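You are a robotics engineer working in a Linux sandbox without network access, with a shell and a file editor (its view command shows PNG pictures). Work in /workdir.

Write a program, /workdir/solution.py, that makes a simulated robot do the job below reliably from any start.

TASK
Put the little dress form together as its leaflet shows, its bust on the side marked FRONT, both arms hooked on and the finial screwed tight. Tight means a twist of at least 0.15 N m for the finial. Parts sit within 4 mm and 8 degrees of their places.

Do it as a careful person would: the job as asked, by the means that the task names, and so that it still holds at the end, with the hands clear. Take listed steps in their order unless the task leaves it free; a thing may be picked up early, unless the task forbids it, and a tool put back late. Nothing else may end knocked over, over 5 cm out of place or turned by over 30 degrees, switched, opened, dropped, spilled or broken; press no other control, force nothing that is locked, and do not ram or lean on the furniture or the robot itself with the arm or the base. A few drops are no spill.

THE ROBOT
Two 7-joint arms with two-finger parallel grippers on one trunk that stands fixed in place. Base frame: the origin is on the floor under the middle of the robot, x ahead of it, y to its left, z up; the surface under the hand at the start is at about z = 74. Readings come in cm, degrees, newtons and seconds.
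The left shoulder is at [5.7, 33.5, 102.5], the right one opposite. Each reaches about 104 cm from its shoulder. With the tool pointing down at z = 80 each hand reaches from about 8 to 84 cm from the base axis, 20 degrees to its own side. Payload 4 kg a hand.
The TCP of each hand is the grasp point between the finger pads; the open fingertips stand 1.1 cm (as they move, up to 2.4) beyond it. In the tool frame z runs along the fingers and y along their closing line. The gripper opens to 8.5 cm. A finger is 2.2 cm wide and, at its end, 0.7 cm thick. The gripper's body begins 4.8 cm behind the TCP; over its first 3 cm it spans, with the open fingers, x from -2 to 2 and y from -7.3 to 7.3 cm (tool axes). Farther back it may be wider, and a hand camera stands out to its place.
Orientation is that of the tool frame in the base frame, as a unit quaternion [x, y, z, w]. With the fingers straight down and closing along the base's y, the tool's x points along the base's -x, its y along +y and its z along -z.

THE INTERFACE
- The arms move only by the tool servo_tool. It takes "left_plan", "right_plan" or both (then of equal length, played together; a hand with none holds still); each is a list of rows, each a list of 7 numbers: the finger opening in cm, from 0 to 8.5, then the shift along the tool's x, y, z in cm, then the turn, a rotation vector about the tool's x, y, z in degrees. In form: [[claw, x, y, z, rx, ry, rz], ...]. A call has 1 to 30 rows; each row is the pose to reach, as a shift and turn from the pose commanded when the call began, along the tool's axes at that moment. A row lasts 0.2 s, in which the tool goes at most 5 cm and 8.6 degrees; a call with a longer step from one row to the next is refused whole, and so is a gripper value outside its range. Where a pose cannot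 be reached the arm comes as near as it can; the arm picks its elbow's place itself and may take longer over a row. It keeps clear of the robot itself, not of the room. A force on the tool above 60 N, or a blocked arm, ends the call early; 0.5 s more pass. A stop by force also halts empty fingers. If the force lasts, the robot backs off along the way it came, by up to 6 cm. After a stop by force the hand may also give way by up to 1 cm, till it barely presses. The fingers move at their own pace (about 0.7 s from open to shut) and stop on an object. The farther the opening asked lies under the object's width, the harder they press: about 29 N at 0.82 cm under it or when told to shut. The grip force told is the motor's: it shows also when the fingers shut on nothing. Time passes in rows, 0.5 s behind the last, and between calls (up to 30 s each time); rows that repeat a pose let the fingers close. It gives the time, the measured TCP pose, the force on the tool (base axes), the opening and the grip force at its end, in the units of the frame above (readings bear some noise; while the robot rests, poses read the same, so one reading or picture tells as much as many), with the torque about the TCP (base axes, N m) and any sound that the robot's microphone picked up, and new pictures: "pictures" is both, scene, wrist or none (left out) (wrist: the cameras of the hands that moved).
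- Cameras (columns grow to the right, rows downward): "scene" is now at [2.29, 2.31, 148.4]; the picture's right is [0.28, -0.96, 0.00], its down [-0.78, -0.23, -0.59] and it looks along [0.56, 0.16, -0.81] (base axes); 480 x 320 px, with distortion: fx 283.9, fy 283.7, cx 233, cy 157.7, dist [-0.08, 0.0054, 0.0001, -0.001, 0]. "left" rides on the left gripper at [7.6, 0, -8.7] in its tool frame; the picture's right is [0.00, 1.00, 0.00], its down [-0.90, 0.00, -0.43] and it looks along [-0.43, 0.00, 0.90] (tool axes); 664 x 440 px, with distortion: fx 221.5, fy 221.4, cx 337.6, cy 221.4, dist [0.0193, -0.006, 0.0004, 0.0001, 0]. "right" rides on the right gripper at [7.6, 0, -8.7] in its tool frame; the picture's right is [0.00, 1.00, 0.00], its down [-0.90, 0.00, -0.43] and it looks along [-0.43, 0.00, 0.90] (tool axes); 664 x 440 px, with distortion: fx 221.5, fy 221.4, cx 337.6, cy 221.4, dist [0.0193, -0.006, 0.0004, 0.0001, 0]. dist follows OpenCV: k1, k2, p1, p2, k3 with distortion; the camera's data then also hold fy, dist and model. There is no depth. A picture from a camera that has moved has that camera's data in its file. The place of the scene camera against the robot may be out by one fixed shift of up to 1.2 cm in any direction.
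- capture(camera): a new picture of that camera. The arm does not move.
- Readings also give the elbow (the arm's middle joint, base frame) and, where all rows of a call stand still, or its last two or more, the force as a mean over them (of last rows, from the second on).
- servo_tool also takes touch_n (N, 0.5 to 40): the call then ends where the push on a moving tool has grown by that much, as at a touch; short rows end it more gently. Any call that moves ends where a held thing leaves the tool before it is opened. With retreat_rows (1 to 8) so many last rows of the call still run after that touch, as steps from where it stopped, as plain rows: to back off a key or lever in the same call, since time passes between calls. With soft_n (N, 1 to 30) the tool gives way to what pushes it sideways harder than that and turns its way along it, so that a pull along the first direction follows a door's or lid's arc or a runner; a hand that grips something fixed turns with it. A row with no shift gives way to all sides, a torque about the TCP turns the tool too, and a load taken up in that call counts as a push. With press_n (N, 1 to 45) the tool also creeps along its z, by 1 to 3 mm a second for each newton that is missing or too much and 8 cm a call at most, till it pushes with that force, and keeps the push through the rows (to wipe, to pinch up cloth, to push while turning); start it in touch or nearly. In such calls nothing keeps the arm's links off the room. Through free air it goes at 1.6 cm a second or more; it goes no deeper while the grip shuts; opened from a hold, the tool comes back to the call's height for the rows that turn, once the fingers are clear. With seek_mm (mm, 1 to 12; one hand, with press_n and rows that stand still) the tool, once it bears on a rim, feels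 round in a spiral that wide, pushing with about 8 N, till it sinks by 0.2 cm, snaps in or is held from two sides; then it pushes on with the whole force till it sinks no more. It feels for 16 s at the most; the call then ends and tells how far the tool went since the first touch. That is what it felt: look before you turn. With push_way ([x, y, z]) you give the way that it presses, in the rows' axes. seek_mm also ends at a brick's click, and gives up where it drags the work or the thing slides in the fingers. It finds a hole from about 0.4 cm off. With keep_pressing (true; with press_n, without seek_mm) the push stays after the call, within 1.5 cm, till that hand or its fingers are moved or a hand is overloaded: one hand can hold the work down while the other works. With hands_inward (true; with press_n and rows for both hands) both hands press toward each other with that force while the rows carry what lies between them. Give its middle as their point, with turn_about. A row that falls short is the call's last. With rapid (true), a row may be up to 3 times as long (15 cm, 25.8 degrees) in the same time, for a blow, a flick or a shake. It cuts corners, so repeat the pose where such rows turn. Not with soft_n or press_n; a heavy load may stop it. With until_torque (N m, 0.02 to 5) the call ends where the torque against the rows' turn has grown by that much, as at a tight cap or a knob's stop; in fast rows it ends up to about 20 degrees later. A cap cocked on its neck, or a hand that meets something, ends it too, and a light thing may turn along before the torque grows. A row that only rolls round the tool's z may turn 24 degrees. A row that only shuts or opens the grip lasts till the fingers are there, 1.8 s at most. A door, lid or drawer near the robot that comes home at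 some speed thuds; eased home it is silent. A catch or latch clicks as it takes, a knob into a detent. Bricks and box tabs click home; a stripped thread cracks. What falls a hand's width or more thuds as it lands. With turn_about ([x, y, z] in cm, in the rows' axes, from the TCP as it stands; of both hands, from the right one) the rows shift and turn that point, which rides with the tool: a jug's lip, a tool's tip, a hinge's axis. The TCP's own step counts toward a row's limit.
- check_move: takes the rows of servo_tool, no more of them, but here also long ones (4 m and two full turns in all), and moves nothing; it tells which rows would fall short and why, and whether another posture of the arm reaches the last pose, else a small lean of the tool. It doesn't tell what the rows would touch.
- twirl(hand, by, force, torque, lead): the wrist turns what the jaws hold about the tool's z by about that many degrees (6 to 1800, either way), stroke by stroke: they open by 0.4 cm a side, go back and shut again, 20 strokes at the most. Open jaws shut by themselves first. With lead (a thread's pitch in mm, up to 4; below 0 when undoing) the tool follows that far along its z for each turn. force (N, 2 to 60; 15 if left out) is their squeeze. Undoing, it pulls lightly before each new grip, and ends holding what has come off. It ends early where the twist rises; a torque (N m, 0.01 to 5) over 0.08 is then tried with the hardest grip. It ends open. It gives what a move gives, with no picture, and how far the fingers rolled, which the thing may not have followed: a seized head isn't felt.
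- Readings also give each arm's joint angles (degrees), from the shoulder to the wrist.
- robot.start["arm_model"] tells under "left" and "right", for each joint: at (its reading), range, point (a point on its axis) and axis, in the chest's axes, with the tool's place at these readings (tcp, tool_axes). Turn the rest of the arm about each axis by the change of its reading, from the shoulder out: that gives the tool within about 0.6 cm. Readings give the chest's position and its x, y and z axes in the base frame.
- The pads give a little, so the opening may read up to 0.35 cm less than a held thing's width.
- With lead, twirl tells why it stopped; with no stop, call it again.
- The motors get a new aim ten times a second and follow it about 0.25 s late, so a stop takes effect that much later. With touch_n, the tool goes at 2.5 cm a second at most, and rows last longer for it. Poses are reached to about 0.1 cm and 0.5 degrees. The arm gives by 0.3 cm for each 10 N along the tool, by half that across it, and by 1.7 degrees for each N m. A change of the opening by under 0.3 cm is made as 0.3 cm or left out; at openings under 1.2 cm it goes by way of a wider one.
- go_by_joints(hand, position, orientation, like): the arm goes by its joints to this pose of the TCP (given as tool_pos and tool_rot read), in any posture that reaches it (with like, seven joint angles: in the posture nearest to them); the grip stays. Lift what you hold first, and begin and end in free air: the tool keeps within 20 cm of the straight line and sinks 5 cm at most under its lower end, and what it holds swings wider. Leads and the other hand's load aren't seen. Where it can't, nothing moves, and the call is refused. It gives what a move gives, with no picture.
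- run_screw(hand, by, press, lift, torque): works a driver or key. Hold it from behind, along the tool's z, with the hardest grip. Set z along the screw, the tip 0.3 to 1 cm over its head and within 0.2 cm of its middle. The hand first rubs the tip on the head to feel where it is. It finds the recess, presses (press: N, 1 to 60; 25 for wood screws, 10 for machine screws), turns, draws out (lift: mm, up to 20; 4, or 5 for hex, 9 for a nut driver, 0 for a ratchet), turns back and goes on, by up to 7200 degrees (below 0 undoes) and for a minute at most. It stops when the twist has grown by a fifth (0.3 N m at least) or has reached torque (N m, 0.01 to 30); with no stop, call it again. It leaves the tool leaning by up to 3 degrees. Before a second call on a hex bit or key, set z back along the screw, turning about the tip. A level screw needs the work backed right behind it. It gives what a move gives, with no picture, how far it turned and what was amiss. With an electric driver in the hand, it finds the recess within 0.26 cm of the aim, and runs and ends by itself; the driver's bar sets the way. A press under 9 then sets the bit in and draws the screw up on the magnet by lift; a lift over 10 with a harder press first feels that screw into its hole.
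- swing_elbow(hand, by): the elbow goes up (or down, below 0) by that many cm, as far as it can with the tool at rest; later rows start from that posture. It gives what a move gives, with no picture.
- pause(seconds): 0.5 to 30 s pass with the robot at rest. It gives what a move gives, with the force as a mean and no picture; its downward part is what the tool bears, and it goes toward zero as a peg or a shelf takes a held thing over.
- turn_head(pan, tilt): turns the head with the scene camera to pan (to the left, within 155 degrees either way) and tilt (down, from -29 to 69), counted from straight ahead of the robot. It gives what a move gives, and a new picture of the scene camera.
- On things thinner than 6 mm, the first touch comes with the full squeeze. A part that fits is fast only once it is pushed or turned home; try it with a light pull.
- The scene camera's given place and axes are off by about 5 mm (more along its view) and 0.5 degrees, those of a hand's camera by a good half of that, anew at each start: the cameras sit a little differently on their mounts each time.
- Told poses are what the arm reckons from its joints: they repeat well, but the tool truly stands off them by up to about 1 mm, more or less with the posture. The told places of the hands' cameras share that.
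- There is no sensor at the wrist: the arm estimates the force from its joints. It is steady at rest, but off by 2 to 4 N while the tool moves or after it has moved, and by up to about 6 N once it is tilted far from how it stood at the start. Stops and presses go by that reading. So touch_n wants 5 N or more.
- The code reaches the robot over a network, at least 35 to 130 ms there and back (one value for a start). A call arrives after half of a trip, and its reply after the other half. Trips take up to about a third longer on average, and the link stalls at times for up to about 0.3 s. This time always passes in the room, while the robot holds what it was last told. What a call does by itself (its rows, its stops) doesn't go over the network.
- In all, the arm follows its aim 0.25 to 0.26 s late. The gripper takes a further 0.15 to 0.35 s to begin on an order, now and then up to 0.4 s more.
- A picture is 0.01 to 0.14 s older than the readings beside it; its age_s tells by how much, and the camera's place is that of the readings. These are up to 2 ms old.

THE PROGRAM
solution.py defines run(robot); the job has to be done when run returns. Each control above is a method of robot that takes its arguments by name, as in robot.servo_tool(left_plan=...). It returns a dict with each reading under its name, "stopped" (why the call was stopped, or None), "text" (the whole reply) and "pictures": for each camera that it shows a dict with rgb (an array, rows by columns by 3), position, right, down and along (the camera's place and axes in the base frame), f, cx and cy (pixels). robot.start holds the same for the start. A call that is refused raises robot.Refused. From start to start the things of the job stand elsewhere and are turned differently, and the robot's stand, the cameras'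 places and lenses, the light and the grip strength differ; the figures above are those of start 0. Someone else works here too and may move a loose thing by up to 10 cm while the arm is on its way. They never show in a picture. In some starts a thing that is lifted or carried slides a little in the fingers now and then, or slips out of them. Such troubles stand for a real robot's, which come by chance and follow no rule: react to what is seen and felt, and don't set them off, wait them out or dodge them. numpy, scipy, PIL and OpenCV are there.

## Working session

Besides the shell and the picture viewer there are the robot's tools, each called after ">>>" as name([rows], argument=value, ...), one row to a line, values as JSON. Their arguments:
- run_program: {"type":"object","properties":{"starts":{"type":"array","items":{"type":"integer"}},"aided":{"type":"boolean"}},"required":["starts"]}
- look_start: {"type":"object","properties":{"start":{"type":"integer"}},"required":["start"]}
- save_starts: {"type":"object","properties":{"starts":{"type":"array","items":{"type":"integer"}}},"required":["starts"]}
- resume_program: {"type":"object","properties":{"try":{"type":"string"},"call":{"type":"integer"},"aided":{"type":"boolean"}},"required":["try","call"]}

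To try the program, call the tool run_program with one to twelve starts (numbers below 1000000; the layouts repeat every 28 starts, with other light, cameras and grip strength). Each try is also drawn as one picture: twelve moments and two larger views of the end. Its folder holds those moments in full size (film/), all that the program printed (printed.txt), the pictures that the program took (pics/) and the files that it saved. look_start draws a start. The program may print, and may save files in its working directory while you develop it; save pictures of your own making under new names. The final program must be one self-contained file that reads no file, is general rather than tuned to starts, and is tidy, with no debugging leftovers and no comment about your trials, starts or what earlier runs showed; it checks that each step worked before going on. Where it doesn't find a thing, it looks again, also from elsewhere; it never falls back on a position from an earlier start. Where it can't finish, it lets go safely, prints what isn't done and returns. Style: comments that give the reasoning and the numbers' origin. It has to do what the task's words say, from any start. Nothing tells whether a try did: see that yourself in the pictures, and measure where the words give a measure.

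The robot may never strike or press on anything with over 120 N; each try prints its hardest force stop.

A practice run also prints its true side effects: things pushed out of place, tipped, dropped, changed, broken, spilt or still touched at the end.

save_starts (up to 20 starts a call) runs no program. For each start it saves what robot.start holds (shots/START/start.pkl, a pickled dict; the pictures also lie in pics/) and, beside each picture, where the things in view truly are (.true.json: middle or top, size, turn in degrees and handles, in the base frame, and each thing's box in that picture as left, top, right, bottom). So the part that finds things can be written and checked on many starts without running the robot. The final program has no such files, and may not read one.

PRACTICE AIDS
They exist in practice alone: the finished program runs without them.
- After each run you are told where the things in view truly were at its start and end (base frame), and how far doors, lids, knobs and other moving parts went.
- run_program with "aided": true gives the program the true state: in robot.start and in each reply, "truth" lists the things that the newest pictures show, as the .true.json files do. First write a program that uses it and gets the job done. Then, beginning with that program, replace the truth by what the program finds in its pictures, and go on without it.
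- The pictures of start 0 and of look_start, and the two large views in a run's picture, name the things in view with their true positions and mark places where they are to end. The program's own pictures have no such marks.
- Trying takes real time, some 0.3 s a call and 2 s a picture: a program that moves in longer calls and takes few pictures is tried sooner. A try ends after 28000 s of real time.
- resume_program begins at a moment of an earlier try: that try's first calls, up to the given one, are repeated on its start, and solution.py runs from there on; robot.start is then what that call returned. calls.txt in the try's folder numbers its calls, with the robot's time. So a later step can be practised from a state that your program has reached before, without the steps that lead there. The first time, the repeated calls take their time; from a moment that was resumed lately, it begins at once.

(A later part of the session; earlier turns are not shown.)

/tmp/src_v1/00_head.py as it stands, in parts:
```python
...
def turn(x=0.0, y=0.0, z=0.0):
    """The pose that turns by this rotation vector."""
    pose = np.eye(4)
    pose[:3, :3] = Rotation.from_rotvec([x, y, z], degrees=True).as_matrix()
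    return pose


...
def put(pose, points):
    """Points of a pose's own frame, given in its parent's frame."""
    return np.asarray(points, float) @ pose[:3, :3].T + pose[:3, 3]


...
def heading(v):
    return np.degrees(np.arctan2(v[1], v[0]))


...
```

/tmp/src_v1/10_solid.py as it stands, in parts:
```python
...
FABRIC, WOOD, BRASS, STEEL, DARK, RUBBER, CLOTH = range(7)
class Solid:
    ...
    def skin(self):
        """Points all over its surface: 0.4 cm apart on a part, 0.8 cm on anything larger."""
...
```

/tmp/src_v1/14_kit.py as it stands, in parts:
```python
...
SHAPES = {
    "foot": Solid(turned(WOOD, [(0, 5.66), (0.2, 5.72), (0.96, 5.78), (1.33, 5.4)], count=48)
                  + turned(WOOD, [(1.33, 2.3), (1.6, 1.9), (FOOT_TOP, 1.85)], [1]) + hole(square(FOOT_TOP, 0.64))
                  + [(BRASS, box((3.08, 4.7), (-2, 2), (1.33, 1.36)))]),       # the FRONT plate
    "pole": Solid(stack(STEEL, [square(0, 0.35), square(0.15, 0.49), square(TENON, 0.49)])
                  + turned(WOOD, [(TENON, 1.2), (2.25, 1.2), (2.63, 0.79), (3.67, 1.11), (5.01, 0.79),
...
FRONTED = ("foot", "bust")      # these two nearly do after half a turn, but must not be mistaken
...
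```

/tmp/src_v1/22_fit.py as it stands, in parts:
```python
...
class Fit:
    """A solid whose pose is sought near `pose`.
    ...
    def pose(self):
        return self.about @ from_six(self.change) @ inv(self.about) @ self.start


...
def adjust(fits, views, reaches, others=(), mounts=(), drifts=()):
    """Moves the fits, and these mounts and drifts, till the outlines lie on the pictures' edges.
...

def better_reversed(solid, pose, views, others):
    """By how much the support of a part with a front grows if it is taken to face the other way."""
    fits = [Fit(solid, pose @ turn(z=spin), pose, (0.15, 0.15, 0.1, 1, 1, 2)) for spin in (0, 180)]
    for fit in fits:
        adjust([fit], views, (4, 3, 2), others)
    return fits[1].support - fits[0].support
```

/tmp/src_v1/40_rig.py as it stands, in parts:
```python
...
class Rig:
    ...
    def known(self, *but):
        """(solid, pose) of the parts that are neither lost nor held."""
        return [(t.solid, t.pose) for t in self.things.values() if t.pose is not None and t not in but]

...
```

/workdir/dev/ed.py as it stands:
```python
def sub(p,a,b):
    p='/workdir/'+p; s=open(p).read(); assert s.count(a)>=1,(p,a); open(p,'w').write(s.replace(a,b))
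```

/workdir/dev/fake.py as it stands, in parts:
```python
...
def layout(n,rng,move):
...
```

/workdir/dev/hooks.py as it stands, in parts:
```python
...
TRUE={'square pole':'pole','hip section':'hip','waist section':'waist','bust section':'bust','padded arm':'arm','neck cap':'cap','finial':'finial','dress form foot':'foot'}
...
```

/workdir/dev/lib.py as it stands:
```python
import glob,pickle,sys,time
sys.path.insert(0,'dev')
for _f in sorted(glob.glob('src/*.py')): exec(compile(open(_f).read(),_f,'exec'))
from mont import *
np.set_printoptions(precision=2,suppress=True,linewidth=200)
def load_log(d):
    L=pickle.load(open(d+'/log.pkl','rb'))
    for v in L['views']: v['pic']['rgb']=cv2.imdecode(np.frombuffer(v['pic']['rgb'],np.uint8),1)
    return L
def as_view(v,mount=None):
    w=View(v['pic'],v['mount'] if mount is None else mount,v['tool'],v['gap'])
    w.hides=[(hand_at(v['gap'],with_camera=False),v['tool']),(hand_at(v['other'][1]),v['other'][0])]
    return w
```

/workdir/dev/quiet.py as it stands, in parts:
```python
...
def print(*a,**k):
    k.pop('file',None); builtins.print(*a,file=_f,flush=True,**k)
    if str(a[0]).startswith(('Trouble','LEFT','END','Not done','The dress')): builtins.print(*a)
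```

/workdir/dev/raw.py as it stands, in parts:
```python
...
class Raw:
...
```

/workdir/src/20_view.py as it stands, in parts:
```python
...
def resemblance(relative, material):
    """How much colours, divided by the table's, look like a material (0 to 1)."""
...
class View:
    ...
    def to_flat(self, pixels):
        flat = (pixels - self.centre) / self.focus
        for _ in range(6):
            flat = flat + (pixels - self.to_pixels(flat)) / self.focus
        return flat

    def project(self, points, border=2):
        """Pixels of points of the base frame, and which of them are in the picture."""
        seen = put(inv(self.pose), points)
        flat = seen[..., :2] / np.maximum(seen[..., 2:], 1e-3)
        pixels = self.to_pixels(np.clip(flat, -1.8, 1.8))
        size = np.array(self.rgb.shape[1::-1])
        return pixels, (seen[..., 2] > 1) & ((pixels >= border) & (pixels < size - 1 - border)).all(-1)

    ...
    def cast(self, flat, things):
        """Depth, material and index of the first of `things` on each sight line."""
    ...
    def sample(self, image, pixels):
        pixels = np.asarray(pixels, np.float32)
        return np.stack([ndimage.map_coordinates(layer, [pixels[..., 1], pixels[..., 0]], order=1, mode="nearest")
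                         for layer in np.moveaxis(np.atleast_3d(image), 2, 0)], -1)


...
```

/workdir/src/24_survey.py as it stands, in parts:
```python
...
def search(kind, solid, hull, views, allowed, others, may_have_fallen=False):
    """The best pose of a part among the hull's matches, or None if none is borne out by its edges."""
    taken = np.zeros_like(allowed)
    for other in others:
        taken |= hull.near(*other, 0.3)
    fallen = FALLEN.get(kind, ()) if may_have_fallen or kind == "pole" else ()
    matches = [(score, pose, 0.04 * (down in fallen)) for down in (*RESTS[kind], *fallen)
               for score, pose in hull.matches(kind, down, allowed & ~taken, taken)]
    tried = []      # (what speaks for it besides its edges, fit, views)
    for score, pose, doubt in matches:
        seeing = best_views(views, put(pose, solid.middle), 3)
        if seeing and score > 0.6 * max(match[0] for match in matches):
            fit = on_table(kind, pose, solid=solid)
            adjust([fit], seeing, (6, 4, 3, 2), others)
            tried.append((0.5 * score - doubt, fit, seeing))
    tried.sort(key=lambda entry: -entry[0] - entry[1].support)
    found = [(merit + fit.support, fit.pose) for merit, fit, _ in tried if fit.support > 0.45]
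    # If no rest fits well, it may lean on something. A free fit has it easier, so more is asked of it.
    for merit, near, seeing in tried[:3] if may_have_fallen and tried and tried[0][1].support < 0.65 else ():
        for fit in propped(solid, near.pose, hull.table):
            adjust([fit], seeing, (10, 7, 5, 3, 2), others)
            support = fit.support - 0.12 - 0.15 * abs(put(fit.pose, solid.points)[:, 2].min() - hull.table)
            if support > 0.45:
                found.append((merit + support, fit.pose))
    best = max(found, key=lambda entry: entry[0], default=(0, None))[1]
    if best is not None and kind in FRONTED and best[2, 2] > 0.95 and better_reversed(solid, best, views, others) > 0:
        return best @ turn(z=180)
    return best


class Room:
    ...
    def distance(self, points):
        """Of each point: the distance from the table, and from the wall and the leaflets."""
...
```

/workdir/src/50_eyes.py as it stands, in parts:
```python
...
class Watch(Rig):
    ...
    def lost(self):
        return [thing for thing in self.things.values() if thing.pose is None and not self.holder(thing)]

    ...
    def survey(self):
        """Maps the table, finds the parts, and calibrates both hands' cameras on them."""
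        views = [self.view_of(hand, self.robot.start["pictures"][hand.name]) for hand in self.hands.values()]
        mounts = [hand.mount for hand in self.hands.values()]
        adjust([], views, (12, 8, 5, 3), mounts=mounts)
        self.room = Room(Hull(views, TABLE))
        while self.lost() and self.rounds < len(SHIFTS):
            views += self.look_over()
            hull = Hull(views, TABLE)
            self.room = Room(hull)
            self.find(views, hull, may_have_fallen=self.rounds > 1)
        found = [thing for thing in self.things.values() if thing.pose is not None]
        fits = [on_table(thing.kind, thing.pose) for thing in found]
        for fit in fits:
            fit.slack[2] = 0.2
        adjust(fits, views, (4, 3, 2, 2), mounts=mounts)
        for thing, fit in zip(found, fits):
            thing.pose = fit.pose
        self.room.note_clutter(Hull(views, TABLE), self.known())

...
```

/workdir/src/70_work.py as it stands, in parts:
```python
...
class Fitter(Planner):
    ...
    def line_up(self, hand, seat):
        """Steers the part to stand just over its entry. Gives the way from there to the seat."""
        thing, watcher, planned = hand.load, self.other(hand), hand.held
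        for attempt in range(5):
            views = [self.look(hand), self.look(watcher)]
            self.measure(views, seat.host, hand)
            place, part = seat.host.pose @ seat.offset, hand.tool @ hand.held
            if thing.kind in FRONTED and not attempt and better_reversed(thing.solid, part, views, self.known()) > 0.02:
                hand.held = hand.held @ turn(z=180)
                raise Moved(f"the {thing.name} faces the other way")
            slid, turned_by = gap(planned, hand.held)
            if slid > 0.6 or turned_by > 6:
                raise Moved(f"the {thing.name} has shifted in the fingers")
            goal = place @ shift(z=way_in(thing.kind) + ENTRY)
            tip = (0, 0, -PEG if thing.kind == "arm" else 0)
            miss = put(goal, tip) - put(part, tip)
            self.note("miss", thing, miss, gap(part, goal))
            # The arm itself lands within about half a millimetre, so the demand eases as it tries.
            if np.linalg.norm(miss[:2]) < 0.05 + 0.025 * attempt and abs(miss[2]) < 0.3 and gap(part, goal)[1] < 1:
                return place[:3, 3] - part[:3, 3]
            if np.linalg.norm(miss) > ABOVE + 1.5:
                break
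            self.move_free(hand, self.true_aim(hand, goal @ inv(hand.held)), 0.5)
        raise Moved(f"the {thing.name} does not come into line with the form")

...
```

```bash
cd /workdir; cp /tmp/final_v1.py solution.py; cat dev/ed.py; cat dev/fake.py; ls /tmp/front_*.pkl | wc -l; ls runs | tail -50; ls shots
```

```text
def sub(p,a,b):
    p='/workdir/'+p; s=open(p).read(); assert s.count(a)>=1,(p,a); open(p,'w').write(s.replace(a,b))
# planner test without the simulator: python3 dev/fake.py seed0 seed1 [move] ; layout = seed % 28
import os; os.environ['OMP_NUM_THREADS']=os.environ['OPENBLAS_NUM_THREADS']='1'
exec(open('dev/lib.py').read()); exec(open('dev/hooks.py').read())
import json,io,contextlib
cv2.setNumThreads(1)
if not os.path.exists('dev/room.pkl'):
    L=pickle.load(open('runs/020_start16/log.pkl','rb')); pickle.dump(L['states'][32]['room'],open('dev/room.pkl','wb'))
ROOM=pickle.load(open('dev/room.pkl','rb'))
class FakeRobot:
    class Refused(Exception): pass
    def __init__(s,start):
        s.start=start; s.ch={h:Chain(start,h) for h in HANDS}; s.q={h:np.array(start[h+'_joint angles'],float) for h in HANDS}
        s.aim={h:s.ch[h].forward(s.q[h])[0][0] for h in HANDS}; s.gap={h:8.5 for h in HANDS}; s.stop={h:0 for h in HANDS}; s.t=0; s.watch=None
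    def reply(s):
        r=dict(stopped=None,time_s=s.t,text='')
        for h in HANDS:
            p=s.ch[h].forward(s.q[h])[0][0]
            r.update({h+'_tool_pos':p[:3,3],h+'_tool_rot':Rotation.from_matrix(p[:3,:3]).as_quat(),h+'_joint angles':s.q[h].copy(),h+'_grip_width':s.gap[h],h+'_wrist_force':[0,0,0],h+'_wrist_torque':[0,0,0],h+'_grasp_force':0})
        return r
    def servo_tool(s,pictures=None,**k):
        for h in HANDS:
            rows=k.get(h+'_plan')
            if not rows: continue
            base=s.aim[h]; prev=np.zeros(6); path=[]
            assert len(rows)<=30
            for row in rows:
                d,a=gap(from_six(prev),from_six(row[1:])); prev=row[1:]
                if d>5 or a>8.6: raise s.Refused(f'long row {d:.1f} {a:.1f}')
                s.aim[h]=base@from_six(row[1:]); s.gap[h]=max(row[0],s.stop[h])
                q=s.ch[h].solve(s.aim[h],s.q[h],10)[0][0]; s.q[h]=q.clip(s.ch[h].low,s.ch[h].high); path.append(s.q[h])
            if s.gap[h]>s.stop[h]+0.1: s.stop[h]=0
            s.t+=0.2*len(rows)+0.8
        return s.reply()
    def go_by_joints(s,hand,position,orientation,like):
        s.t+=1+np.abs(s.q[hand]-like).max()/15; s.q[hand]=np.array(like); s.aim[hand]=s.ch[hand].forward(like)[0][0]
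        return s.reply()
better_reversed=lambda *a:-1
def layout(n,rng,move):
    T={}
    for f in glob.glob(f'shots/{n%28}/pics/*.true.json'):
        t=json.load(open(f))
        for x in (t if isinstance(t,list) else t['things']):
            if x['name'] in TRUE: T[(TRUE[x['name']],*x['centre'])]=x
    P={}; arms=0
    for (kind,*c),x in T.items():
        name=kind
        if kind=='arm': arms+=1; name=f'arm {arms}'
        if kind in ('pole','arm'):
            rest=resting(kind,RESTS[kind][rng.integers(len(RESTS[kind]))]); rest=turn(z=x['yaw']+90-heading(rest[:3,2]))@rest
            P[name]=shift(c[0],c[1],74)@rest
            if kind=='pole' and x['tilt']<94: P[name]=shift(*c)@turn(z=x['yaw']+90)@turn(y=x['tilt'])@shift(z=-POLE_TOP/2)
        else: P[name]=shift(c[0],c[1],74)@turn(z=x['yaw']-90)@resting(kind,STANDING)
    return P
def back_of(s,n):
    f=f'dev/back_{n}.npy'
    if not os.path.exists(f):
        vs=[_view_of(s,h,s.robot.start['pictures'][h.name]) for h in s.hands.values()]; adjust([],vs,(12,8,5,3),mounts=[h.mount for h in s.hands.values()])
        np.save(f,Room(Hull(vs,74.0)).back)
    return np.load(f)
class Fake(Fitter):
    def __init__(s,n,move):
        s.rng=np.random.default_rng(n); s.moving=move; s.n=n
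        Fitter.__init__(s,FakeRobot(pickle.load(open(f'shots/{n%28}/start.pkl','rb'))))
        for name,p in layout(n,s.rng,move).items(): s.things[name].pose=p
        d=s.things['foot'].pose[:3,3]-(68.5,0,74); s.room=Room.__new__(Room); s.room.__dict__.update(ROOM)
        s.room.clutter=ROOM['clutter']+d; s.room.back=back_of(s,n%28); s.room.left+=d[1]; s.hidden={}; s.moved=set()
        for h in s.hands.values(): s.park(h)
    def look(s,hand): s.robot.t+=0.2
    def recheck(s,view,thing):
        if thing.name not in s.moved and s.rng.random()<s.moving:
            for _ in range(200):
                a=s.rng.uniform(0,360); m=thing.middle; p=shift(*put(turn(z=a),(s.rng.uniform(4,10),0,0)))@shift(*m)@turn(z=s.rng.uniform(-20,20))@shift(*-m)@thing.pose
                sk=put(p,thing.solid.skin)
                if cKDTree(s.obstacles(thing)).query(sk)[0].min()>1 and s.room.distance(sk)[1].min()>1 and sk[:,0].min()>30: break
            s.moved.add(thing.name); s.hidden[thing.name]=p; thing.pose=None; raise Moved(f'(moved {thing.name} to {put(p,thing.solid.middle)})')
        s.moved.add(thing.name)
    def find_lost(s):
        if SWEEP:
            with contextlib.suppress(Blocked): s.untangle()
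            print(' views',len(s.look_over()))
        for n in list(s.hidden):
            s.things[n].pose=s.hidden.pop(n)
            if SWEEP and n in ("hip", "bust", "finial"): print(' close views',n,len(s.look_round(s.things[n])))
    def check_grasp(s,*a): return True
    def measure(s,*a): return True
    def close_on(s,hand,grasp): s.robot.stop[hand.name]=grasp.width-0.1; return Fitter.close_on(s,hand,grasp)
    def press_home(s,hand,way): s.move_free(hand,shift(*way)@hand.aim); return 0
    def start_thread(s,hand,way): Fitter.start_thread(s,hand,way); return 0
    def run_down(s,hand,grasp,seat):
        s.things['finial'].pose=shift(z=-THREAD+0.01)@s.things['finial'].pose; s.move_free(hand,shift(z=-THREAD+0.01)@hand.aim); Fitter.run_down(s,hand,grasp,seat); return 0.3
    def note(s,*a): pass
    def travel(s,hand,joints,alone=False):
        S=state_of(s)
        try: Fitter.travel(s,hand,joints,alone)
        except Trouble:
            if not hasattr(s,'dumped'): s.dumped=1; pickle.dump((s.robot.start,state_of(s),hand.name,joints),open(f'/tmp/way_{s.n}.pkl','wb'))
            raise
    def advance(s,thing):
        S=state_of(s)
        try: Fitter.advance(s,thing)
        except Moved: raise
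        except Trouble:
            if not hasattr(s,'dumped2'): s.dumped2=1; pickle.dump((s.robot.start,S,thing.name),open(f'/tmp/adv_{s.n}.pkl','wb'))
            raise
SWEEP=True; PATIENCE=9
def trial(n,move):
    out=io.StringIO(); t=time.process_time(); NCALL[0]=0; LOG['states'].clear()
    with contextlib.redirect_stdout(out):
        try:
            w=Fake(n,move); left=list(itertools.dropwhile(lambda name: fit_part(w,w.things[name]),ORDER)); clear_hands(w)
        except Exception: traceback.print_exc(file=out); left='CRASH'
    s=out.getvalue(); open(f'/tmp/fake_{n}.txt','w').write(s)
    tr=[l for l in s.splitlines() if not l.startswith(('[','==',' '))]
    print(n,'LEFT' if left else 'ok',left[:1] if left else '',f'cpu {time.process_time()-t:.0f} t {w.robot.t:.0f} put {s.count("put_down")} ho {s.count("hand_over")}',*dict.fromkeys(tr),flush=True)
    return w
if __name__=='__main__' and len(sys.argv)>1:
    for n in eval(sys.argv[1]): trial(n,float(sys.argv[2]))
36
028_start40
028_start41
028_start42
028_start43
028_start45
028_start46
028_start47
028_start48
028_start50
028_start51
028_start52
029_start28
029_start29
029_start30
029_start31
029_start32
029_start43
029_start44
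029_start46
029_start49
029_start53
029_start54
029_start55
030_start100
030_start109
030_start33
030_start34
030_start35
030_start36
030_start37
030_start38
030_start48
030_start54
030_start76
030_start82
031_start34
032_start34
033_start200
033_start201
033_start202
033_start203
033_start204
033_start205
033_start206
033_start207
033_start208
033_start209
033_start210
033_start211
035_start206
0
1
10
11
12
13
14
15
16
17
18
19
2
20
200
206
209
21
210
22
23
24
25
26
27
3
4
5
6
7
8
9
```

```bash
cd /workdir; cat src/40_rig.py; cat dev/hooks.py dev/quiet.py dev/t_main.py
```

```text
# ---------------------------------------------------------------- moving and looking

class Slipped(Trouble):
    """The part is no longer between the fingers."""


class Blocked(Trouble):
    """No way is found for an arm, from where the arms now stand."""


class Refusal(Trouble):
    """The robot has refused a call, and has not moved."""


class Hand:
    """One arm with its gripper and camera."""

    def __init__(self, start, name):
        self.name, self.chain = name, Chain(start, name)
        self.mount = np.zeros(6)        # the camera's true pose in its told frame
        self.aim = None                 # the pose last commanded
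        self.opening = OPEN             # the opening last commanded
        self.load = None                # the Thing in its fingers,
        self.held = None                # that thing's pose in the tool frame,
        self.width = None               # its width there,
        self.final = False              # and whether the grasp is meant for fitting it
        self.update(start)
        self.aim = self.tool
        self.camera = inv(self.tool) @ View(start["pictures"][name], self.mount).told

    def update(self, reply):
        self.tool = shift(*reply[self.name + "_tool_pos"])
        self.tool[:3, :3] = Rotation.from_quat(reply[self.name + "_tool_rot"]).as_matrix()
        self.joints = np.array(reply[self.name + "_joint angles"], float)
        self.gap = float(reply[self.name + "_grip_width"])
        self.torque = np.array(reply[self.name + "_wrist_torque"], float)

    @property
    def grasp(self):
        """How it holds its load."""
        return Grasp(inv(self.held), self.width)

    def carried(self):
        return [(self.load.solid, self.tool @ self.held)] if self.load else []

    def solids(self):
        return [(hand_at(self.gap), self.tool)] + self.carried()


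# An arm as a chain of balls: (from this joint's point, to that one, the share of the way, radius). The
# elbow and the wrist are each two housings side by side, and stand out well beyond the links.
BALLS = [(a, b, share, radius) for a, b, radius in ((1, 3, 6.0), (3, 5, 5.5)) for share in np.arange(1, 7) / 7]
BALLS += [(3, 3, 0, 8.5), (5, 5, 0, 6.3)] + [(5, 6, share, 4.8) for share in (0.4, 0.7, 1)]
# Where the left hand may wait, best first; the right hand mirrors them.
PARKS = [(38, 33, 105), (48, 36, 122), (28, 50, 108), (56, 38, 110)]
TRUNK = np.array([(0, 0, z) for z in range(80, 156, 5)], float)     # the mast with the head on it


class Rig:
    """The robot, and what it knows of the table."""

    def __init__(self, robot):
        self.robot = robot
        self.hands = {name: Hand(robot.start, name) for name in HANDS}
        self.things = {name: Thing(name, name.split()[0]) for name in
                       ("foot", "bust", "hip", "waist", "pole", "arm 1", "arm 2", "finial", "cap")}
        self.room = None
        self.dead_ends = []     # (hand, pose) to which no way was found; they are not planned again

    def other(self, hand):
        return self.hands[OTHER[hand.name]]

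    def call(self, control, **arguments):
        try:
            reply = getattr(self.robot, control)(**arguments)
        except self.robot.Refused as refusal:
            raise Refusal(str(refusal)) from None
        if control != "capture":        # a picture comes without readings
            for hand in self.hands.values():
                hand.update(reply)
        return reply

    def known(self, *but):
        """(solid, pose) of the parts that are neither lost nor held."""
        return [(t.solid, t.pose) for t in self.things.values() if t.pose is not None and t not in but]

    # ------------------------------------------------------------ looking

    def view_of(self, hand, picture):
        view = View(picture, hand.mount, hand.tool, hand.gap)
        # The camera's told place strays from the tool's by a millimetre; it is the tool that is steered.
        view.told[:3, 3] += hand.tool[:3, 3] - (view.told @ inv(hand.camera))[:3, 3]
        view.hides = [(hand_at(h.gap, with_camera=h is not hand), h.tool) for h in self.hands.values()]
        return view

    def look(self, hand):
        return self.view_of(hand, self.call("capture", camera=hand.name)["pictures"][hand.name])

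    # ------------------------------------------------------------ keeping clear

    def obstacles(self, *but, beside=None):
        """Points on everything to keep clear of; with `beside`, on that hand's fellow too."""
        solids = self.known(*but) + (self.other(beside).solids() if beside else [])
        return np.vstack([self.room.clutter, skins(solids)])

    def hand_clearance(self, poses, opening, points):
        """The least distance of the hand in these poses from the points and walls, and from the table."""
        shape, least, lowest = hand_at(opening), 5.0, np.inf
        points = around(points, np.vstack([put(pose, shape.points) for pose in poses]), 3.0)
        for pose in poses:
            least = min(least, shape.distance(put(inv(pose), points), 3.0).min(initial=5.0))
            table, walls = self.room.distance(put(pose, shape.points))
            least, lowest = min(least, walls.min()), min(lowest, table.min())
        return least, lowest

    def load_clearance(self, solid, poses, points):
        least, points = 5.0, around(points, np.vstack([put(pose, solid.points) for pose in poses]), 3.0)
        for pose in poses:
            least = min(least, solid.distance(put(inv(pose), points), 3.0).min(initial=5.0),
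                        self.room.distance(put(pose, solid.points))[1].min())
        return least

    def link_clearance(self, hand, path, points, fellow=None, alone=False):
        """The least distance of the arm's links from the points, the other arm and (unless `alone`) the room."""
        def balls(chain, joints):
            at = chain.forward(joints)[1]
            return (np.vstack([at[:, a] + share * (at[:, b] - at[:, a]) for a, b, share, _ in BALLS]),
                    np.repeat([radius for *_, radius in BALLS], len(at)))
        centres, radii = balls(hand.chain, path)
        least = 5.0 if alone else min((cdist(TRUNK, centres) - radii - 12).min(),
                                      (np.minimum(*self.room.distance(centres)) - radii).min())
        points = around(points, centres, radii.max() + 5)[::2]
        if len(points):
            distances = cKDTree(points, balanced_tree=False).query(centres, distance_upper_bound=14)[0]
            least = min(least, (distances - radii).min())
        if fellow is not None:
            theirs, their_radii = balls(self.other(hand).chain, fellow)
            tools = hand.chain.forward(path)[0]
            body = np.concatenate([put(tool, [(0, 0, -6), (0, 0, -14)]) for tool in tools])
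            centres, radii = np.vstack([centres, body]), np.r_[radii, np.full(len(body), 8.0)]
            least = min(least, (cdist(centres, theirs) - radii[:, None] - their_radii).min())
        return least

    def clearance(self, hand, path, points):
        """The least room that the arm, hand and load have along a row of postures."""
        poses = hand.chain.forward(path)[0]
        least = min(self.link_clearance(hand, path, points, self.other(hand).joints),
                    *self.hand_clearance(poses, max(hand.gap, hand.opening), points))
        if hand.load:
            poses = poses @ hand.held
            least = min(least, self.load_clearance(hand.load.solid, poses, points),
                        min(put(pose, hand.load.solid.points)[:, 2].min() for pose in poses) - self.room.table)
        return least

    # ------------------------------------------------------------ short moves

    def servo(self, hand, poses, **options):
        """Leads the tool through these poses. Gives why it stopped early, or None."""
        poses = list(poses) + [poses[-1]] * 2       # two more rows let it settle
        for first in range(0, len(poses), 30):
            part, base = poses[first:first + 30], hand.aim
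            rows = [[float(hand.opening), *six(inv(base) @ pose).tolist()] for pose in part]
            stopped = self.call("servo_tool", pictures="none", **{hand.name + "_plan": rows}, **options)["stopped"]
            hand.aim = hand.tool if stopped else clean(part[-1])
            self.check_load(hand)
            if stopped:
                return stopped
        return None

    def move(self, hand, goal, step=3.0, **options):
        return self.servo(hand, between(hand.aim, goal, step), **options)

    def move_free(self, hand, goal, step=2.0):
        """A straight move on which nothing ought to be met."""
        stopped = self.move(hand, goal, step)
        distance, turned_by = gap(hand.tool, goal)
        if stopped or distance > 0.9 or turned_by > 3:
            hand.aim = hand.aim if stopped else hand.tool
            raise Trouble(f"the {hand.name} hand ended {distance:.1f} cm short of its goal ({stopped})")

    def true_aim(self, hand, goal):
        """What to command so that the readings, which trail the aim a little, come to `goal`."""
        return placed(hand.aim @ inv(hand.tool) @ goal, goal[:3, 3] + hand.aim[:3, 3] - hand.tool[:3, 3])

    def grip(self, hand, opening):
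        hand.opening = float(np.clip(opening, 0, OPEN))
        self.call("servo_tool", pictures="none", **{hand.name + "_plan": [[hand.opening] + [0.0] * 6] * 2})

    def check_load(self, hand):
        """The pads give by 0.35 cm at the most, so fingers that have shut further are empty."""
        if hand.load and hand.gap < hand.width - 0.55:
            lost, hand.load = hand.load, None
            raise Slipped(f"the {lost.name} has slipped out of the {hand.name} hand")

    # ------------------------------------------------------------ long moves

    def waypoints(self, hand, goal, scattered):
        """Both ends of a way, then the same raised or drawn back, then some scattered round those."""
        chain, nodes = hand.chain, [hand.joints, goal]
        for joints in nodes[:2]:
            tool = chain.forward(joints)[0][0]
            home = (44, chain.side * 18, tool[2, 3]) - tool[:3, 3]
            for back, rise in ((0, 6), (0, 14), (0.3, 8), (0.6, 8), (0.6, 18), (1, 12), (1, 24), (-0.3, 10)):
                path = chain.follow(joints, between(tool, shift(*(back * home + rise * UP)) @ tool, 6.0))
                if path is not None:
                    nodes.append(path[-1])
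        nodes += [np.r_[(a[:6] + b[:6]) / 2, c[6]] for a, b in zip(nodes[5:7], nodes[:-3:-1]) for c in (a, b)]
        random = np.random.default_rng(0)
        more = np.array([random.dirichlet([0.5, 0.5]) @ random.choice(nodes, 2) + random.normal(0, 12, 7)
                         for _ in range(scattered)]).reshape(-1, 7)
        return nodes + list(more[chain.within(more)])

    def route(self, hand, goal, scattered=0):
        """Postures to pass on the way to a posture: the shortest clear chain of straight lines in the joints."""
        nodes, points = self.waypoints(hand, goal, scattered), self.obstacles(beside=hand)
        rooms = [self.clearance(hand, node[None], points) for node in nodes]
        if rooms[1] < 0:
            return None
        tips = hand.chain.forward(nodes)[0][:, :3, 3]
        cost = {(a, b): 8 + np.linalg.norm(tips[a] - tips[b]) + 0.15 * np.abs(nodes[a] - nodes[b]).max()
                for a, b in itertools.permutations(range(len(nodes)), 2) if all(k < 2 or rooms[k] > 2 for k in (a, b))}
        checked = set()
        for _ in range(300):
            best = {0: (0.0, [0])}
            for _ in range(4):
                for (a, b), length in cost.items():
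                    if a in best and best[a][0] + length < best.get(b, (np.inf,))[0]:
                        best[b] = (best[a][0] + length, best[a][1] + [b])
            if 1 not in best:
                break
            order = best[1][1]
            for a, b in zip(order, order[1:]):
                if (a, b) not in checked:
                    # A way keeps 2 cm of room, or nearly as much as its ends have.
                    count = int(np.abs(nodes[a] - nodes[b]) @ (0.5, 0.5, 0.35, 0.35, 0.2, 0.2, 0.1) / 1.2) + 2
                    least = min(2.0, *(rooms[k] - 0.2 * abs(rooms[k]) - 0.1 for k in (a, b)))
                    if self.clearance(hand, np.linspace(nodes[a], nodes[b], count), points) < least:
                        del cost[a, b]
                        break
                    checked.add((a, b))
            else:
                return [nodes[k] for k in order[1:]]
        return None

    def travel(self, hand, joints, alone=False):
        """Takes the arm to a posture. Unless it is to go `alone`, the other arm makes way if it has to."""
        if np.abs(joints - hand.joints).max() < 0.5:
            return
        stops = self.route(hand, joints)
        if stops is None and not alone and self.park(self.other(hand), np.linspace(hand.joints, joints, 12)):
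            stops = self.route(hand, joints)
        stops = stops or self.route(hand, joints, 40)
        if stops is None:
            raise Blocked(f"the {hand.name} arm finds no clear way")
        for stop in stops:
            # Short legs hold the robot to the line that was checked.
            count = int((np.abs(stop - hand.joints) / (35, 35, 45, 45, 60, 45, 110)).max()) + 1
            for posture in np.linspace(hand.joints, stop, count + 1)[1:]:
                self.leg(hand, posture)

    def leg(self, hand, posture, halvings=2):
        """One move by the joints. If the robot refuses it, it is halved, and at last led by rows."""
        goal = hand.chain.forward(posture)[0][0]
        try:
            stopped = self.call("go_by_joints", hand=hand.name, position=goal[:3, 3].tolist(), like=posture.tolist(),
                                orientation=Rotation.from_matrix(goal[:3, :3]).as_quat().tolist())["stopped"]
        except Refusal:
            if halvings:
                self.leg(hand, (hand.joints + posture) / 2, halvings - 1)
                self.leg(hand, posture, halvings - 1)
                return
            stopped = self.move(hand, goal, 0.5, touch_n=15)
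        arrived = not stopped and gap(hand.tool, goal)[0] < 0.6
        hand.aim = goal if arrived else hand.tool
        self.check_load(hand)
        if not arrived:
            raise Trouble(f"the {hand.name} arm was stopped on its way ({stopped})")

    def posture_for(self, hand, poses, points, fellow=None, room=1.5):
        """A posture for the first pose from which the arm can go straight on through the others."""
        if any(tried is hand and np.less(gap(pose, poses[0]), (2.5, 12)).all() for tried, pose in self.dead_ends):
            return None
        line = through(poses)
        for joints in hand.chain.postures(poses[0])[:5]:
            path = hand.chain.follow(joints, line)
            if path is not None and self.link_clearance(hand, path, points, fellow) > room:
                return joints
        return None

    def go_to(self, hand, *poses, fellow=None):
        """Takes the tool to the first pose, in a posture that suits the others too.

        The other arm makes way, unless it holds something or has to stay in the posture `fellow`.
        """
        joints, other = self.posture_for(hand, poses, self.obstacles(), fellow), self.other(hand)
        if joints is None:      # things stand a little otherwise than when the move was planned
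            joints = self.posture_for(hand, poses, self.obstacles(), fellow, 0.7)
        if joints is None:
            self.dead_ends.append((hand, poses[0]))
            raise Blocked(f"the {hand.name} arm has no posture for its next move")
        alone, ahead = fellow is not None or other.load is not None, hand.chain.follow(joints, [poses[0], *poses])
        ahead = joints[None] if ahead is None else ahead
        if not alone and self.room_beside(other, other.joints, ahead) < 2.9:
            self.park(other, ahead)
        try:
            self.travel(hand, joints, alone)
        except Blocked:
            self.dead_ends.append((hand, poses[0]))
            raise

    def room_beside(self, hand, joints, busy):
        """The room between an empty hand's arm in this posture, and the other arm in the postures `busy`."""
        other, points = self.other(hand), put(hand.chain.forward(joints)[0][0], hand_at(OPEN).skin)
        return min(self.link_clearance(other, busy, points, joints, alone=True),
                   self.hand_clearance(other.chain.forward(busy)[0], OPEN, points)[0])

    def park(self, hand, busy=None):
        """Draws a hand back, high over the table, and out of the way of the other arm's postures `busy`.

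        Tells if it had to move.
        """
        side, points, options = hand.chain.side, self.obstacles(), []
        for rank, (x, y, z) in enumerate(PARKS):
            for head in (90, 180, 270):
                pose = placed(lean(side * head, 0), (x, side * y, z))
                joints = self.posture_for(hand, [pose], points)
                if joints is not None and self.hand_clearance([pose], OPEN, points)[0] > 2.5:
                    room = 3.0 if busy is None else min(3.0, self.room_beside(hand, joints, busy))
                    options.append((10 * (2.9 - room) + rank + abs(joints[6] - hand.joints[6]) / 200, joints))
            if any(cost < rank + 1 for cost, _ in options):
                break
        for _, joints in sorted(options, key=lambda option: option[0])[:3]:
            if np.linalg.norm(hand.chain.forward(joints)[0][0, :3, 3] - hand.tool[:3, 3]) < 3:
                return False
            with contextlib.suppress(Blocked):
                self.travel(hand, joints, alone=busy is not None)
                return True
        raise Blocked(f"the {hand.name} arm finds no way to a place to wait")

    def untangle(self):
        """Draws both arms back, first the one that can get out."""
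        left, right = self.hands.values()
        try:
            self.park(left, right.joints[None])
        except Blocked:
            self.park(right, left.joints[None])
        self.park(left)
        self.park(right)


# ---- development hooks (not part of the final program)
import pickle, time, os, traceback
np.set_printoptions(precision=2,suppress=True,linewidth=200)
TRUE={'square pole':'pole','hip section':'hip','waist section':'waist','bust section':'bust','padded arm':'arm','neck cap':'cap','finial':'finial','dress form foot':'foot'}
LOG=dict(views=[],fits=[],states={}); TRUTH={}
def note_truth(r):
    T={}
    for t in r.get('truth') or []:
        if t['name'] in TRUE: T.setdefault(TRUE[t['name']],[]).append(t)
    TRUTH.update(T)
def versus(kind,pose):
    if pose is None: return 'LOST'
    m=put(pose,SHAPES[kind].middle); s=f'{m} tilt {angle(pose[:3,2],UP):.1f} yaw {heading(pose[:3,0]):.1f}'
    if kind in TRUTH:
        t=min(TRUTH[kind],key=lambda t:np.linalg.norm(m-t['centre'])); s+=f" | err {m-t['centre']} true yaw {t['yaw']} tilt {t['tilt']}"
    return s
_call=Rig.call; NCALL=[0]; T0=time.process_time()
def call(self,control,**a):
    r=_call(self,control,**a); NCALL[0]+=1; note_truth(r); self.time=r.get('time_s',getattr(self,'time',0)); self.last=r
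    for h in self.hands.values():
        if h.name+'_wrist_force' in r: h.force=np.array(r[h.name+'_wrist_force'])
    if 'left_elbow' in r and self.room and self.room.left-r['left_elbow'][1]<9.4: print(f'  [{NCALL[0]}] TEXT elbow near wall',control,round(self.room.left-r['left_elbow'][1],1))
    if a.get('until_torque'): print('   grip force',[r[h+'_grasp_force'] for h in HANDS],end='')
    if r.get('stopped'): print(f'  [{NCALL[0]}] {control} stopped:',r['stopped'][:210],{h.name:h.force for h in self.hands.values()})
    for line in r.get('text','').splitlines():
        if any(s in line for s in ('sound','heard','click','thud','crack')): print(f'  [{NCALL[0]}] TEXT',line[:200])
    return r
Rig.call=call
_view_of=Rig.view_of
def view_of(self,hand,picture):
    v=_view_of(self,hand,picture); v.id=len(LOG['views'])
    LOG['views'].append(dict(pic=dict(picture,position=v.told[:3,3].copy()),hand=hand.name,tool=hand.tool,gap=hand.gap,mount=hand.mount.copy(),call=NCALL[0],truth=dict(TRUTH),
        loads=[(h.load.kind,h.tool@h.held) for h in self.hands.values() if h.load],other=(self.other(hand).tool,self.other(hand).gap),known={t.name:t.pose for t in self.things.values()}))
    return v
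Rig.view_of=view_of
QUIET=[False]
def note(self,what,thing,*d):
    if isinstance(d[0],Fit):
        f=d[0]; LOG['fits'].append(dict(what=what,name=thing.name,kind=thing.kind,pose=f.pose,view=len(LOG['views'])-1,support=f.support))
        if what!='recheck' or f.support<0.6 or f.slack[0]>0.2:
            print(f'  [{NCALL[0]}|v{len(LOG["views"])-1}] {what} {thing.name}: sup {f.support:.2f}/{f.seen} ch {f.change}',versus(thing.kind,f.pose))
    else: print(f'  [{NCALL[0]}] {what} {thing.name}:',*[np.round(x,2) if not isinstance(x,str) else x for x in d])
Watch.note=note
def show(x):
    if isinstance(x,(Hand,Thing)): return x.name
    if isinstance(x,Grasp): return f'G(w{x.width} c{x.cost:.1f} {x.final})'
    if isinstance(x,Seat): return f'Seat({x.host.name} {heading(x.offset[:3,0]):.0f})'
    if isinstance(x,np.ndarray) and x.shape==(4,4): return f'<{x[:3,3].round(1)} head {heading(x[:3,2]):.0f} tilt {angle(x[:3,2],-UP):.0f} cam {"up" if x[2,0]>0 else "down"}>'
    return str(x)[:30]
def traced(cls,name):
    f=getattr(cls,name)
    def g(self,*a,**k):
        print(f'[{NCALL[0]} t={getattr(self,"time",0):.0f} cpu={time.process_time()-T0:.0f}] {name}',*[show(x) for x in (a[:2] if name=='go_to' else a)])
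        return f(self,*a,**k)
    setattr(cls,name,g)
for _n in ('tighten','pick','put_down','hand_over','insert','find_lost','park','go_to'): traced(Fitter,_n)
def state_of(w):
    return dict(things={n:(t.pose,t.fitted) for n,t in w.things.items()},room=dict(w.room.__dict__),call=NCALL[0],
        hands={n:dict(mount=h.mount.copy(),aim=h.aim,opening=h.opening,load=h.load and h.load.name,held=h.held,width=h.width,final=h.final,joints=h.joints,tool=h.tool,gap=h.gap) for n,h in w.hands.items()})
def restore(cls,robot,start,S):
    real=getattr(robot,'start',None)
    class Fake: pass
    f=Fake(); f.start=start; w=cls(f); w.robot=robot; w.start0=start
    for n,(p,fit) in S['things'].items(): w.things[n].pose=None if p is None else clean(p); w.things[n].fitted=fit
    w.room=Room.__new__(Room); w.room.__dict__.update(S['room'])
    for n,d in S['hands'].items():
        h=w.hands[n]; h.__dict__.update(d); h.load=d['load'] and w.things[d['load']]
    NCALL[0]=S['call']; return w
_advance=Fitter.advance
def advance(self,thing):
    LOG['states'][NCALL[0]]=state_of(self); print(f'== state {NCALL[0]}: {thing.name}')
    return _advance(self,thing)
Fitter.advance=advance
def dump(w=None):
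    if w is not None and w.room: LOG['states'][NCALL[0]]=state_of(w); print('== end state',NCALL[0])
    for v in LOG['views']:
        if not isinstance(v['pic']['rgb'],bytes): v['pic']['rgb']=cv2.imencode('.png',v['pic']['rgb'])[1].tobytes()
    pickle.dump(LOG,open('log.pkl','wb'))
def begin(cls,robot,resume=None):
    if resume:
        L=pickle.load(open(f'/workdir/runs/{resume[0]}/log.pkl','rb')); LOG['start']=L['start']
        w=restore(cls,robot,L['start'],L['states'][resume[1]])
        if L.get('raw'):
            for h in w.hands.values(): h.update(robot.start); h.aim=h.tool
        return w
    LOG['start']=dict(robot.start); note_truth(robot.start); w=cls(robot); w.survey()
    for th in w.things.values(): print(th.name,versus(th.kind,th.pose))
    print({h.name:h.mount for h in w.hands.values()},'back',w.room.back[::25].round(),'left',w.room.left,len(w.room.clutter))
    return w
import builtins
_f=open('dev.txt','w')
def print(*a,**k):
    k.pop('file',None); builtins.print(*a,file=_f,flush=True,**k)
    if str(a[0]).startswith(('Trouble','LEFT','END','Not done','The dress')): builtins.print(*a)
_fl=Fitter.find_lost
def find_lost(self):
    lost=self.lost(); _fl(self)
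    for t in lost: print('   FOUND',t.name,versus(t.kind,t.pose), '' if t.pose is None else -t.pose[2,:3])
Fitter.find_lost=find_lost
def run(robot):
    w=None
    try:
        w=begin(Fitter,robot,RESUME)
        left = list(itertools.dropwhile(lambda name: w.done(w.things[name]) or fit_part(w, w.things[name]), ORDER[:UPTO]))
        print('LEFT',left)
        if UPTO==8: clear_hands(w)
        print('END t',w.time,'cpu',time.process_time()-T0)
    except Exception: traceback.print_exc(file=__import__('sys').stdout)
    finally: dump(w)
```

```bash
cd /workdir; python3 - <<'P'
exec(open('dev/ed.py').read())
sub('src/22_fit.py','''def better_reversed(solid, pose, views, others):
    """By how much the support of a part with a front grows if it is taken to face the other way."""
    fits = [Fit(solid, pose @ turn(z=spin), pose, (0.15, 0.15, 0.1, 1, 1, 2)) for spin in (0, 180)]
    for fit in fits:
        adjust([fit], views, (4, 3, 2), others)
    return fits[1].support - fits[0].support
''','''def front_missed(solid, pose, views, others):
    """In how many views the front of a part is missing: they show what would be there if it faced the other way."""
    mirrored, missed = put(turn(z=180), solid.skin), 0.0
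    front = solid.skin[np.any([(solid.distance(solid.skin, material=m) < 0.01)
                               & (solid.distance(mirrored, material=m) > 0.2) for m in set(solid.materials)], axis=0)]
    for view in views:
        pixels, inside = view.project(put(pose, front))
        flat = view.to_flat(pixels)
        _, own, index = view.cast(flat, [(solid, pose), *others, *view.hides])
        instead = view.cast(flat, [(solid, pose @ turn(z=180)), *others])[1]
        instead[instead < 0] = CLOTH
        telling = inside & (index == 0) & (own != instead)
        missed += resemblance(view.sample(view.rgb, pixels[telling])[:, None] / view.cloth, instead[telling]).sum()
    return missed / len(front)


def better_reversed(solid, pose, views, others):
    """By how much more the edges and the colours bear out a part with a front if it is taken to face the other way."""
    merits = []
    for spin in (0, 180):
        fit = Fit(solid, pose @ turn(z=spin), pose, (0.15, 0.15, 0.1, 1, 1, 2))
        adjust([fit], views, (4, 3, 2), others)
        merits.append(fit.support - 0.1 * front_missed(solid, fit.pose, views, others))
    return merits[1] - merits[0]
''')
P
cat dev/lib.py | head -30
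(timeout 560 python3 dev/front.py "025*,026*,028*" > /tmp/f1.txt 2>&1 &  timeout 560 python3 dev/front.py "029*,030*" > /tmp/f2.txt 2>&1; wait); cat /tmp/f1.txt /tmp/f2.txt
```

```text
import glob,pickle,sys,time
sys.path.insert(0,'dev')
for _f in sorted(glob.glob('src/*.py')): exec(compile(open(_f).read(),_f,'exec'))
from mont import *
np.set_printoptions(precision=2,suppress=True,linewidth=200)
def load_log(d):
    L=pickle.load(open(d+'/log.pkl','rb'))
    for v in L['views']: v['pic']['rgb']=cv2.imdecode(np.frombuffer(v['pic']['rgb'],np.uint8),1)
    return L
def as_view(v,mount=None):
    w=View(v['pic'],v['mount'] if mount is None else mount,v['tool'],v['gap'])
    w.hides=[(hand_at(v['gap'],with_camera=False),v['tool']),(hand_at(v['other'][1]),v['other'][0])]
    return w
025_start0 survey -0.386 close -0.170 held -0.172 form -0.033
025_start10 survey -0.072 close -0.000 held -0.008 form 0.000
025_start2 survey -0.427 close -0.247 held -0.191 form -0.056
025_start3 survey -0.475 close 0.000 held 0.000 form -0.065
025_start4 survey -0.118 close 0.000 held 0.000 form -0.056
025_start5 survey -0.159 close 0.000 held 0.000 form -0.086
025_start6 survey -0.356 close -0.019 held -0.009 form -0.052
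025_start7 survey -0.376 close -0.259 held -0.168 form -0.055
025_start8 survey -0.362 close -0.126 held -0.072 form -0.064
025_start9 survey -0.302
026_start11 survey -0.517 close 0.000 held 0.000 form -0.063
026_start13 survey -0.202 close 0.000 held 0.000 form -0.041
026_start14 survey -0.148 close -0.002 held 0.000 form -0.074
026_start15 survey -0.571 close -0.096 held -0.276 form -0.035*
026_start17 survey -0.266 close -0.037 held -0.029 form -0.033
026_start19 survey -0.370 close -0.226 held -0.149 form -0.086
026_start21 survey -0.241 close -0.051 held -0.014 form -0.016
026_start22 survey -0.209 close 0.016 held -0.007 form -0.022
028_start39 survey -0.536 close 0.000 held 0.000 form -0.070
028_start40 survey -0.328 close 0.014 held 0.006 form -0.098
028_start41 survey -0.186 close -0.001 held 0.000 form -0.080
028_start42 survey -0.150 close 0.000 held 0.000 form -0.063
028_start43 survey -0.531 close -0.055 held -0.041 form -0.017
028_start45 survey -0.250 close -0.301 held -0.163 form -0.123
028_start46 survey -0.410 close -0.251 held -0.234 form -0.109
028_start47 survey -0.384 close -0.219 held -0.150 form -0.117
028_start48 survey -0.204 close 0.054 held -0.005 form -0.091
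028_start50 survey -0.178 close 0.001 held -0.007 form -0.018
028_start51 survey -0.322 close -0.217 held -0.166 form -0.063
028_start52 survey -0.392 close 0.054 held -0.010 form -0.023
029_start28 survey -0.375 close -0.260 held -0.227 form -0.040
029_start29 survey -0.443 close -0.078 held 0.014 form -0.048
029_start30 survey -0.410 close -0.210 held -0.189 form -0.102
029_start31 survey -0.485 close 0.020 held 0.011 form -0.041
029_start32 survey -0.126 close 0.000 held 0.000 form -0.071
029_start43 survey -0.522 close -0.029 held -0.016 form -0.028
029_start44 survey -0.176 close -0.112 held -0.069 form -0.045
029_start46 survey -0.406 close -0.134 held -0.070 form 0.012
029_start49 survey -0.213 close -0.011 held -0.018 form -0.098
029_start53 survey -0.289 close 0.000 held 0.000 form -0.069
029_start54 survey -0.248
029_start55 survey -0.148 close -0.135 held -0.072 form -0.058
030_start100 survey -0.150 close -0.134 held -0.075 form -0.022
030_start109 survey -0.290 close -0.002 held 0.000 form -0.084
030_start33 survey -0.166 close 0.000 held 0.000 form -0.088
030_start34 survey -0.254 close -0.024 held -0.013 form -0.084
030_start35 survey -0.375 close -0.219 held -0.164 form -0.073
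030_start36 survey -0.392 close -0.106 held -0.080 form -0.103
030_start37 survey -0.304 close 0.010 held -0.001 form -0.076
030_start38 survey -0.060 close 0.027 held -0.003 form -0.037
030_start48 survey -0.208 close 0.065 held -0.001 form -0.031
030_start54 survey -0.243 close 0.000 held 0.000 form -0.073
030_start76 survey -0.268 close 0.058 held -0.009 form -0.002
030_start82 survey -0.149 close 0.060 held 0.004 form -0.084
```

>>> save_starts(starts=[201,202,203,204,205,207,208,211])

```text
shots/201: start.pkl, pics/000_scene.true.json, pics/000_right.true.json, pics/000_left.true.json
shots/202: start.pkl, pics/000_scene.true.json, pics/000_right.true.json, pics/000_left.true.json
shots/203: start.pkl, pics/000_scene.true.json, pics/000_right.true.json, pics/000_left.true.json
shots/204: start.pkl, pics/000_scene.true.json, pics/000_right.true.json, pics/000_left.true.json
shots/205: start.pkl, pics/000_scene.true.json, pics/000_right.true.json, pics/000_left.true.json
shots/207: start.pkl, pics/000_scene.true.json, pics/000_right.true.json, pics/000_left.true.json
shots/208: start.pkl, pics/000_scene.true.json, pics/000_right.true.json, pics/000_left.true.json
shots/211: start.pkl, pics/000_scene.true.json, pics/000_right.true.json, pics/000_left.true.json
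```

```bash
cd /workdir; python3 - <<'P'
exec(open('dev/ed.py').read())
sub('src/22_fit.py','''    return merits[1] - merits[0]
''','''    return merits[1] - merits[0]


def facing(kind, solid, pose, views, others):
    """The pose of a part, turned round if it stands and its front is seen on the other side."""
    reverse = kind in FRONTED and pose[2, 2] > 0.95 and better_reversed(solid, pose, views, others) > 0
    return pose @ turn(z=180) if reverse else pose
''')
sub('src/24_survey.py','''    best = max(found, key=lambda entry: entry[0], default=(0, None))[1]
    if best is not None and kind in FRONTED and best[2, 2] > 0.95 and better_reversed(solid, best, views, others) > 0:
        return best @ turn(z=180)
    return best
''','''    return facing(kind, solid, max(found, key=lambda entry: entry[0])[1], views, others) if found else None
''')
sub('src/50_eyes.py','''        for thing, fit in zip(found, fits):
            thing.pose = fit.pose
''','''        for thing, fit in zip(found, fits):     # with the cameras calibrated, a front is told more surely
            thing.pose = facing(thing.kind, thing.solid, fit.pose, views, self.known(thing))
''')
sub('src/70_work.py','views, self.known()) > 0.02','views, self.known()) > 0.03')
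P
cat > /tmp/t1.py <<'P'
exec(open('dev/raw.py').read())
for _f in ['src/22_fit.py']: exec(open(_f).read())
_br=better_reversed
def better_reversed(solid,pose,views,others):
    r=_br(solid,pose,views,others); out.append(f"{'bust' if solid is SHAPES['bust'] else 'foot'} {r:.2f}"); return r
for n in eval(A[0]):
    out=[]; f=f'/tmp/raw_033_start{n}.pkl'
    if os.path.exists(f): os.remove(f)
    R=Raw(f'033_start{n}'); P=layout(n,np.random.default_rng(0),0)
    tr={}
    for f in glob.glob(f'shots/{n}/pics/*.true.json'):
        t=json.load(open(f))
        for x in (t if isinstance(t,list) else t['things']):
            if x['name'] in TRUE: tr[TRUE[x['name']]]=x
    print(n,*out,{k:round((heading(R.w.things[k].pose[:3,0])-tr[k]['yaw']+90+180)%360-180,1) for k in FRONTED if k in tr},[t.name for t in R.w.lost()],flush=True)
P
(timeout 570 python3 /tmp/t1.py "range(200,206)" > /tmp/f1.txt 2>&1 &  timeout 570 python3 /tmp/t1.py "range(206,212)" > /tmp/f2.txt 2>&1; wait); cat /tmp/f1.txt /tmp/f2.txt
```

```text
Traceback (most recent call last):
  File "/tmp/t1.py", line 9, in <module>
    R=Raw(f'033_start{n}'); P=layout(n,np.random.default_rng(0),0)
                              ^^^^^^
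NameError: name 'layout' is not defined
Traceback (most recent call last):
  File "/tmp/t1.py", line 9, in <module>
    R=Raw(f'033_start{n}'); P=layout(n,np.random.default_rng(0),0)
                              ^^^^^^
NameError: name 'layout' is not defined
```

```bash
cd /workdir; sed -i 's/; P=layout(n,np.random.default_rng(0),0)//' /tmp/t1.py
(timeout 570 python3 /tmp/t1.py "range(200,206)" > /tmp/f1.txt 2>&1 &  timeout 570 python3 /tmp/t1.py "range(206,212)" > /tmp/f2.txt 2>&1; wait); cat /tmp/f1.txt /tmp/f2.txt
```

```text
200 foot -0.60 bust -0.04 foot -0.67 bust -0.08 {'foot': np.float64(-0.2), 'bust': np.float64(-0.1)} []
201 foot -0.62 bust 0.09 foot -0.87 bust 0.17 {'foot': np.float64(0.1), 'bust': np.float64(0.5)} []
202 foot -0.73 bust -0.26 foot -0.82 bust -0.33 {'foot': np.float64(-0.1), 'bust': np.float64(0.2)} []
206 foot -0.76 bust -0.04 foot -0.82 bust -0.05 {'foot': np.float64(-0.2), 'bust': np.float64(0.3)} []
Traceback (most recent call last):
  File "/tmp/t1.py", line 15, in <module>
    print(n,*out,{k:round((heading(R.w.things[k].pose[:3,0])-tr[k]['yaw']+90+180)%360-180,1) for k in FRONTED if k in tr},[t.name for t in R.w.lost()],flush=True)
                                   ~~~~~~~~~~~~~~~~~~^^^^^^
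TypeError: 'NoneType' object is not subscriptable
```

```bash
cd /workdir; cat runs/033_start207/printed.txt; grep -n capture runs/033_start207/calls.txt | head -20 | cut -c1-150; python3 - <<'P'
import pickle
S=pickle.load(open('/tmp/raw_033_start207.pkl','rb')) if False else None
P
ls runs/033_start207/pics | head -30; uptime; ps aux --sort=-%cpu | head -5
```

```text
The dress form is together, and its finial is tight.
4:4 11.6 s capture
7:7 18.0 s capture
10:10 22.3 s capture
13:13 26.1 s capture
19:19 37.0 s capture
22:22 43.5 s capture
25:25 47.7 s capture
28:28 51.6 s capture
35:35 94.7 s capture
41:41 105.1 s capture
51:51 127.8 s capture
52:52 127.9 s capture
54:54 130.1 s capture
55:55 130.2 s capture
62:62 147.1 s capture
63:63 147.2 s capture
70:70 165.4 s capture
76:76 176.7 s capture
83:83 190.7 s capture
92:92 208.5 s capture
000_left.json
000_left.png
000_right.json
000_right.png
000_scene.json
000_scene.png
005_left.json
005_left.png
009_left.json
009_left.png
013_left.json
013_left.png
016_left.json
016_left.png
024_right.json
024_right.png
028_right.json
028_right.png
032_right.json
032_right.png
035_right.json
035_right.png
045_right.json
045_right.png
052_right.json
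052_right.png
065_right.json
065_right.png
066_left.json
066_left.png
 12:49:40 up 13:33,  0 users,  load average: 0.90, 1.42, 1.31
USER       PID %CPU %MEM    VSZ   RSS TTY      STAT START   TIME COMMAND
root      9938  0.4  0.0      0     0 ?        I    11:11   0:24 [kdamond.0]
root         1  0.3  0.3  64168 12604 ?        S<Ll Dec24   2:47 /process_api --firecracker-init --addr 0.0.0.0:2024 --max-ws-buffer-size 32768 --block-local-connections --log-vsock-port 5002 --control-vsock-port 5001 --listen-vsock-port 2024 --tcp-readiness-only --auth-required
root        43  0.2  0.0      0     0 ?        SN   Dec24   2:19 [khugepaged]
```

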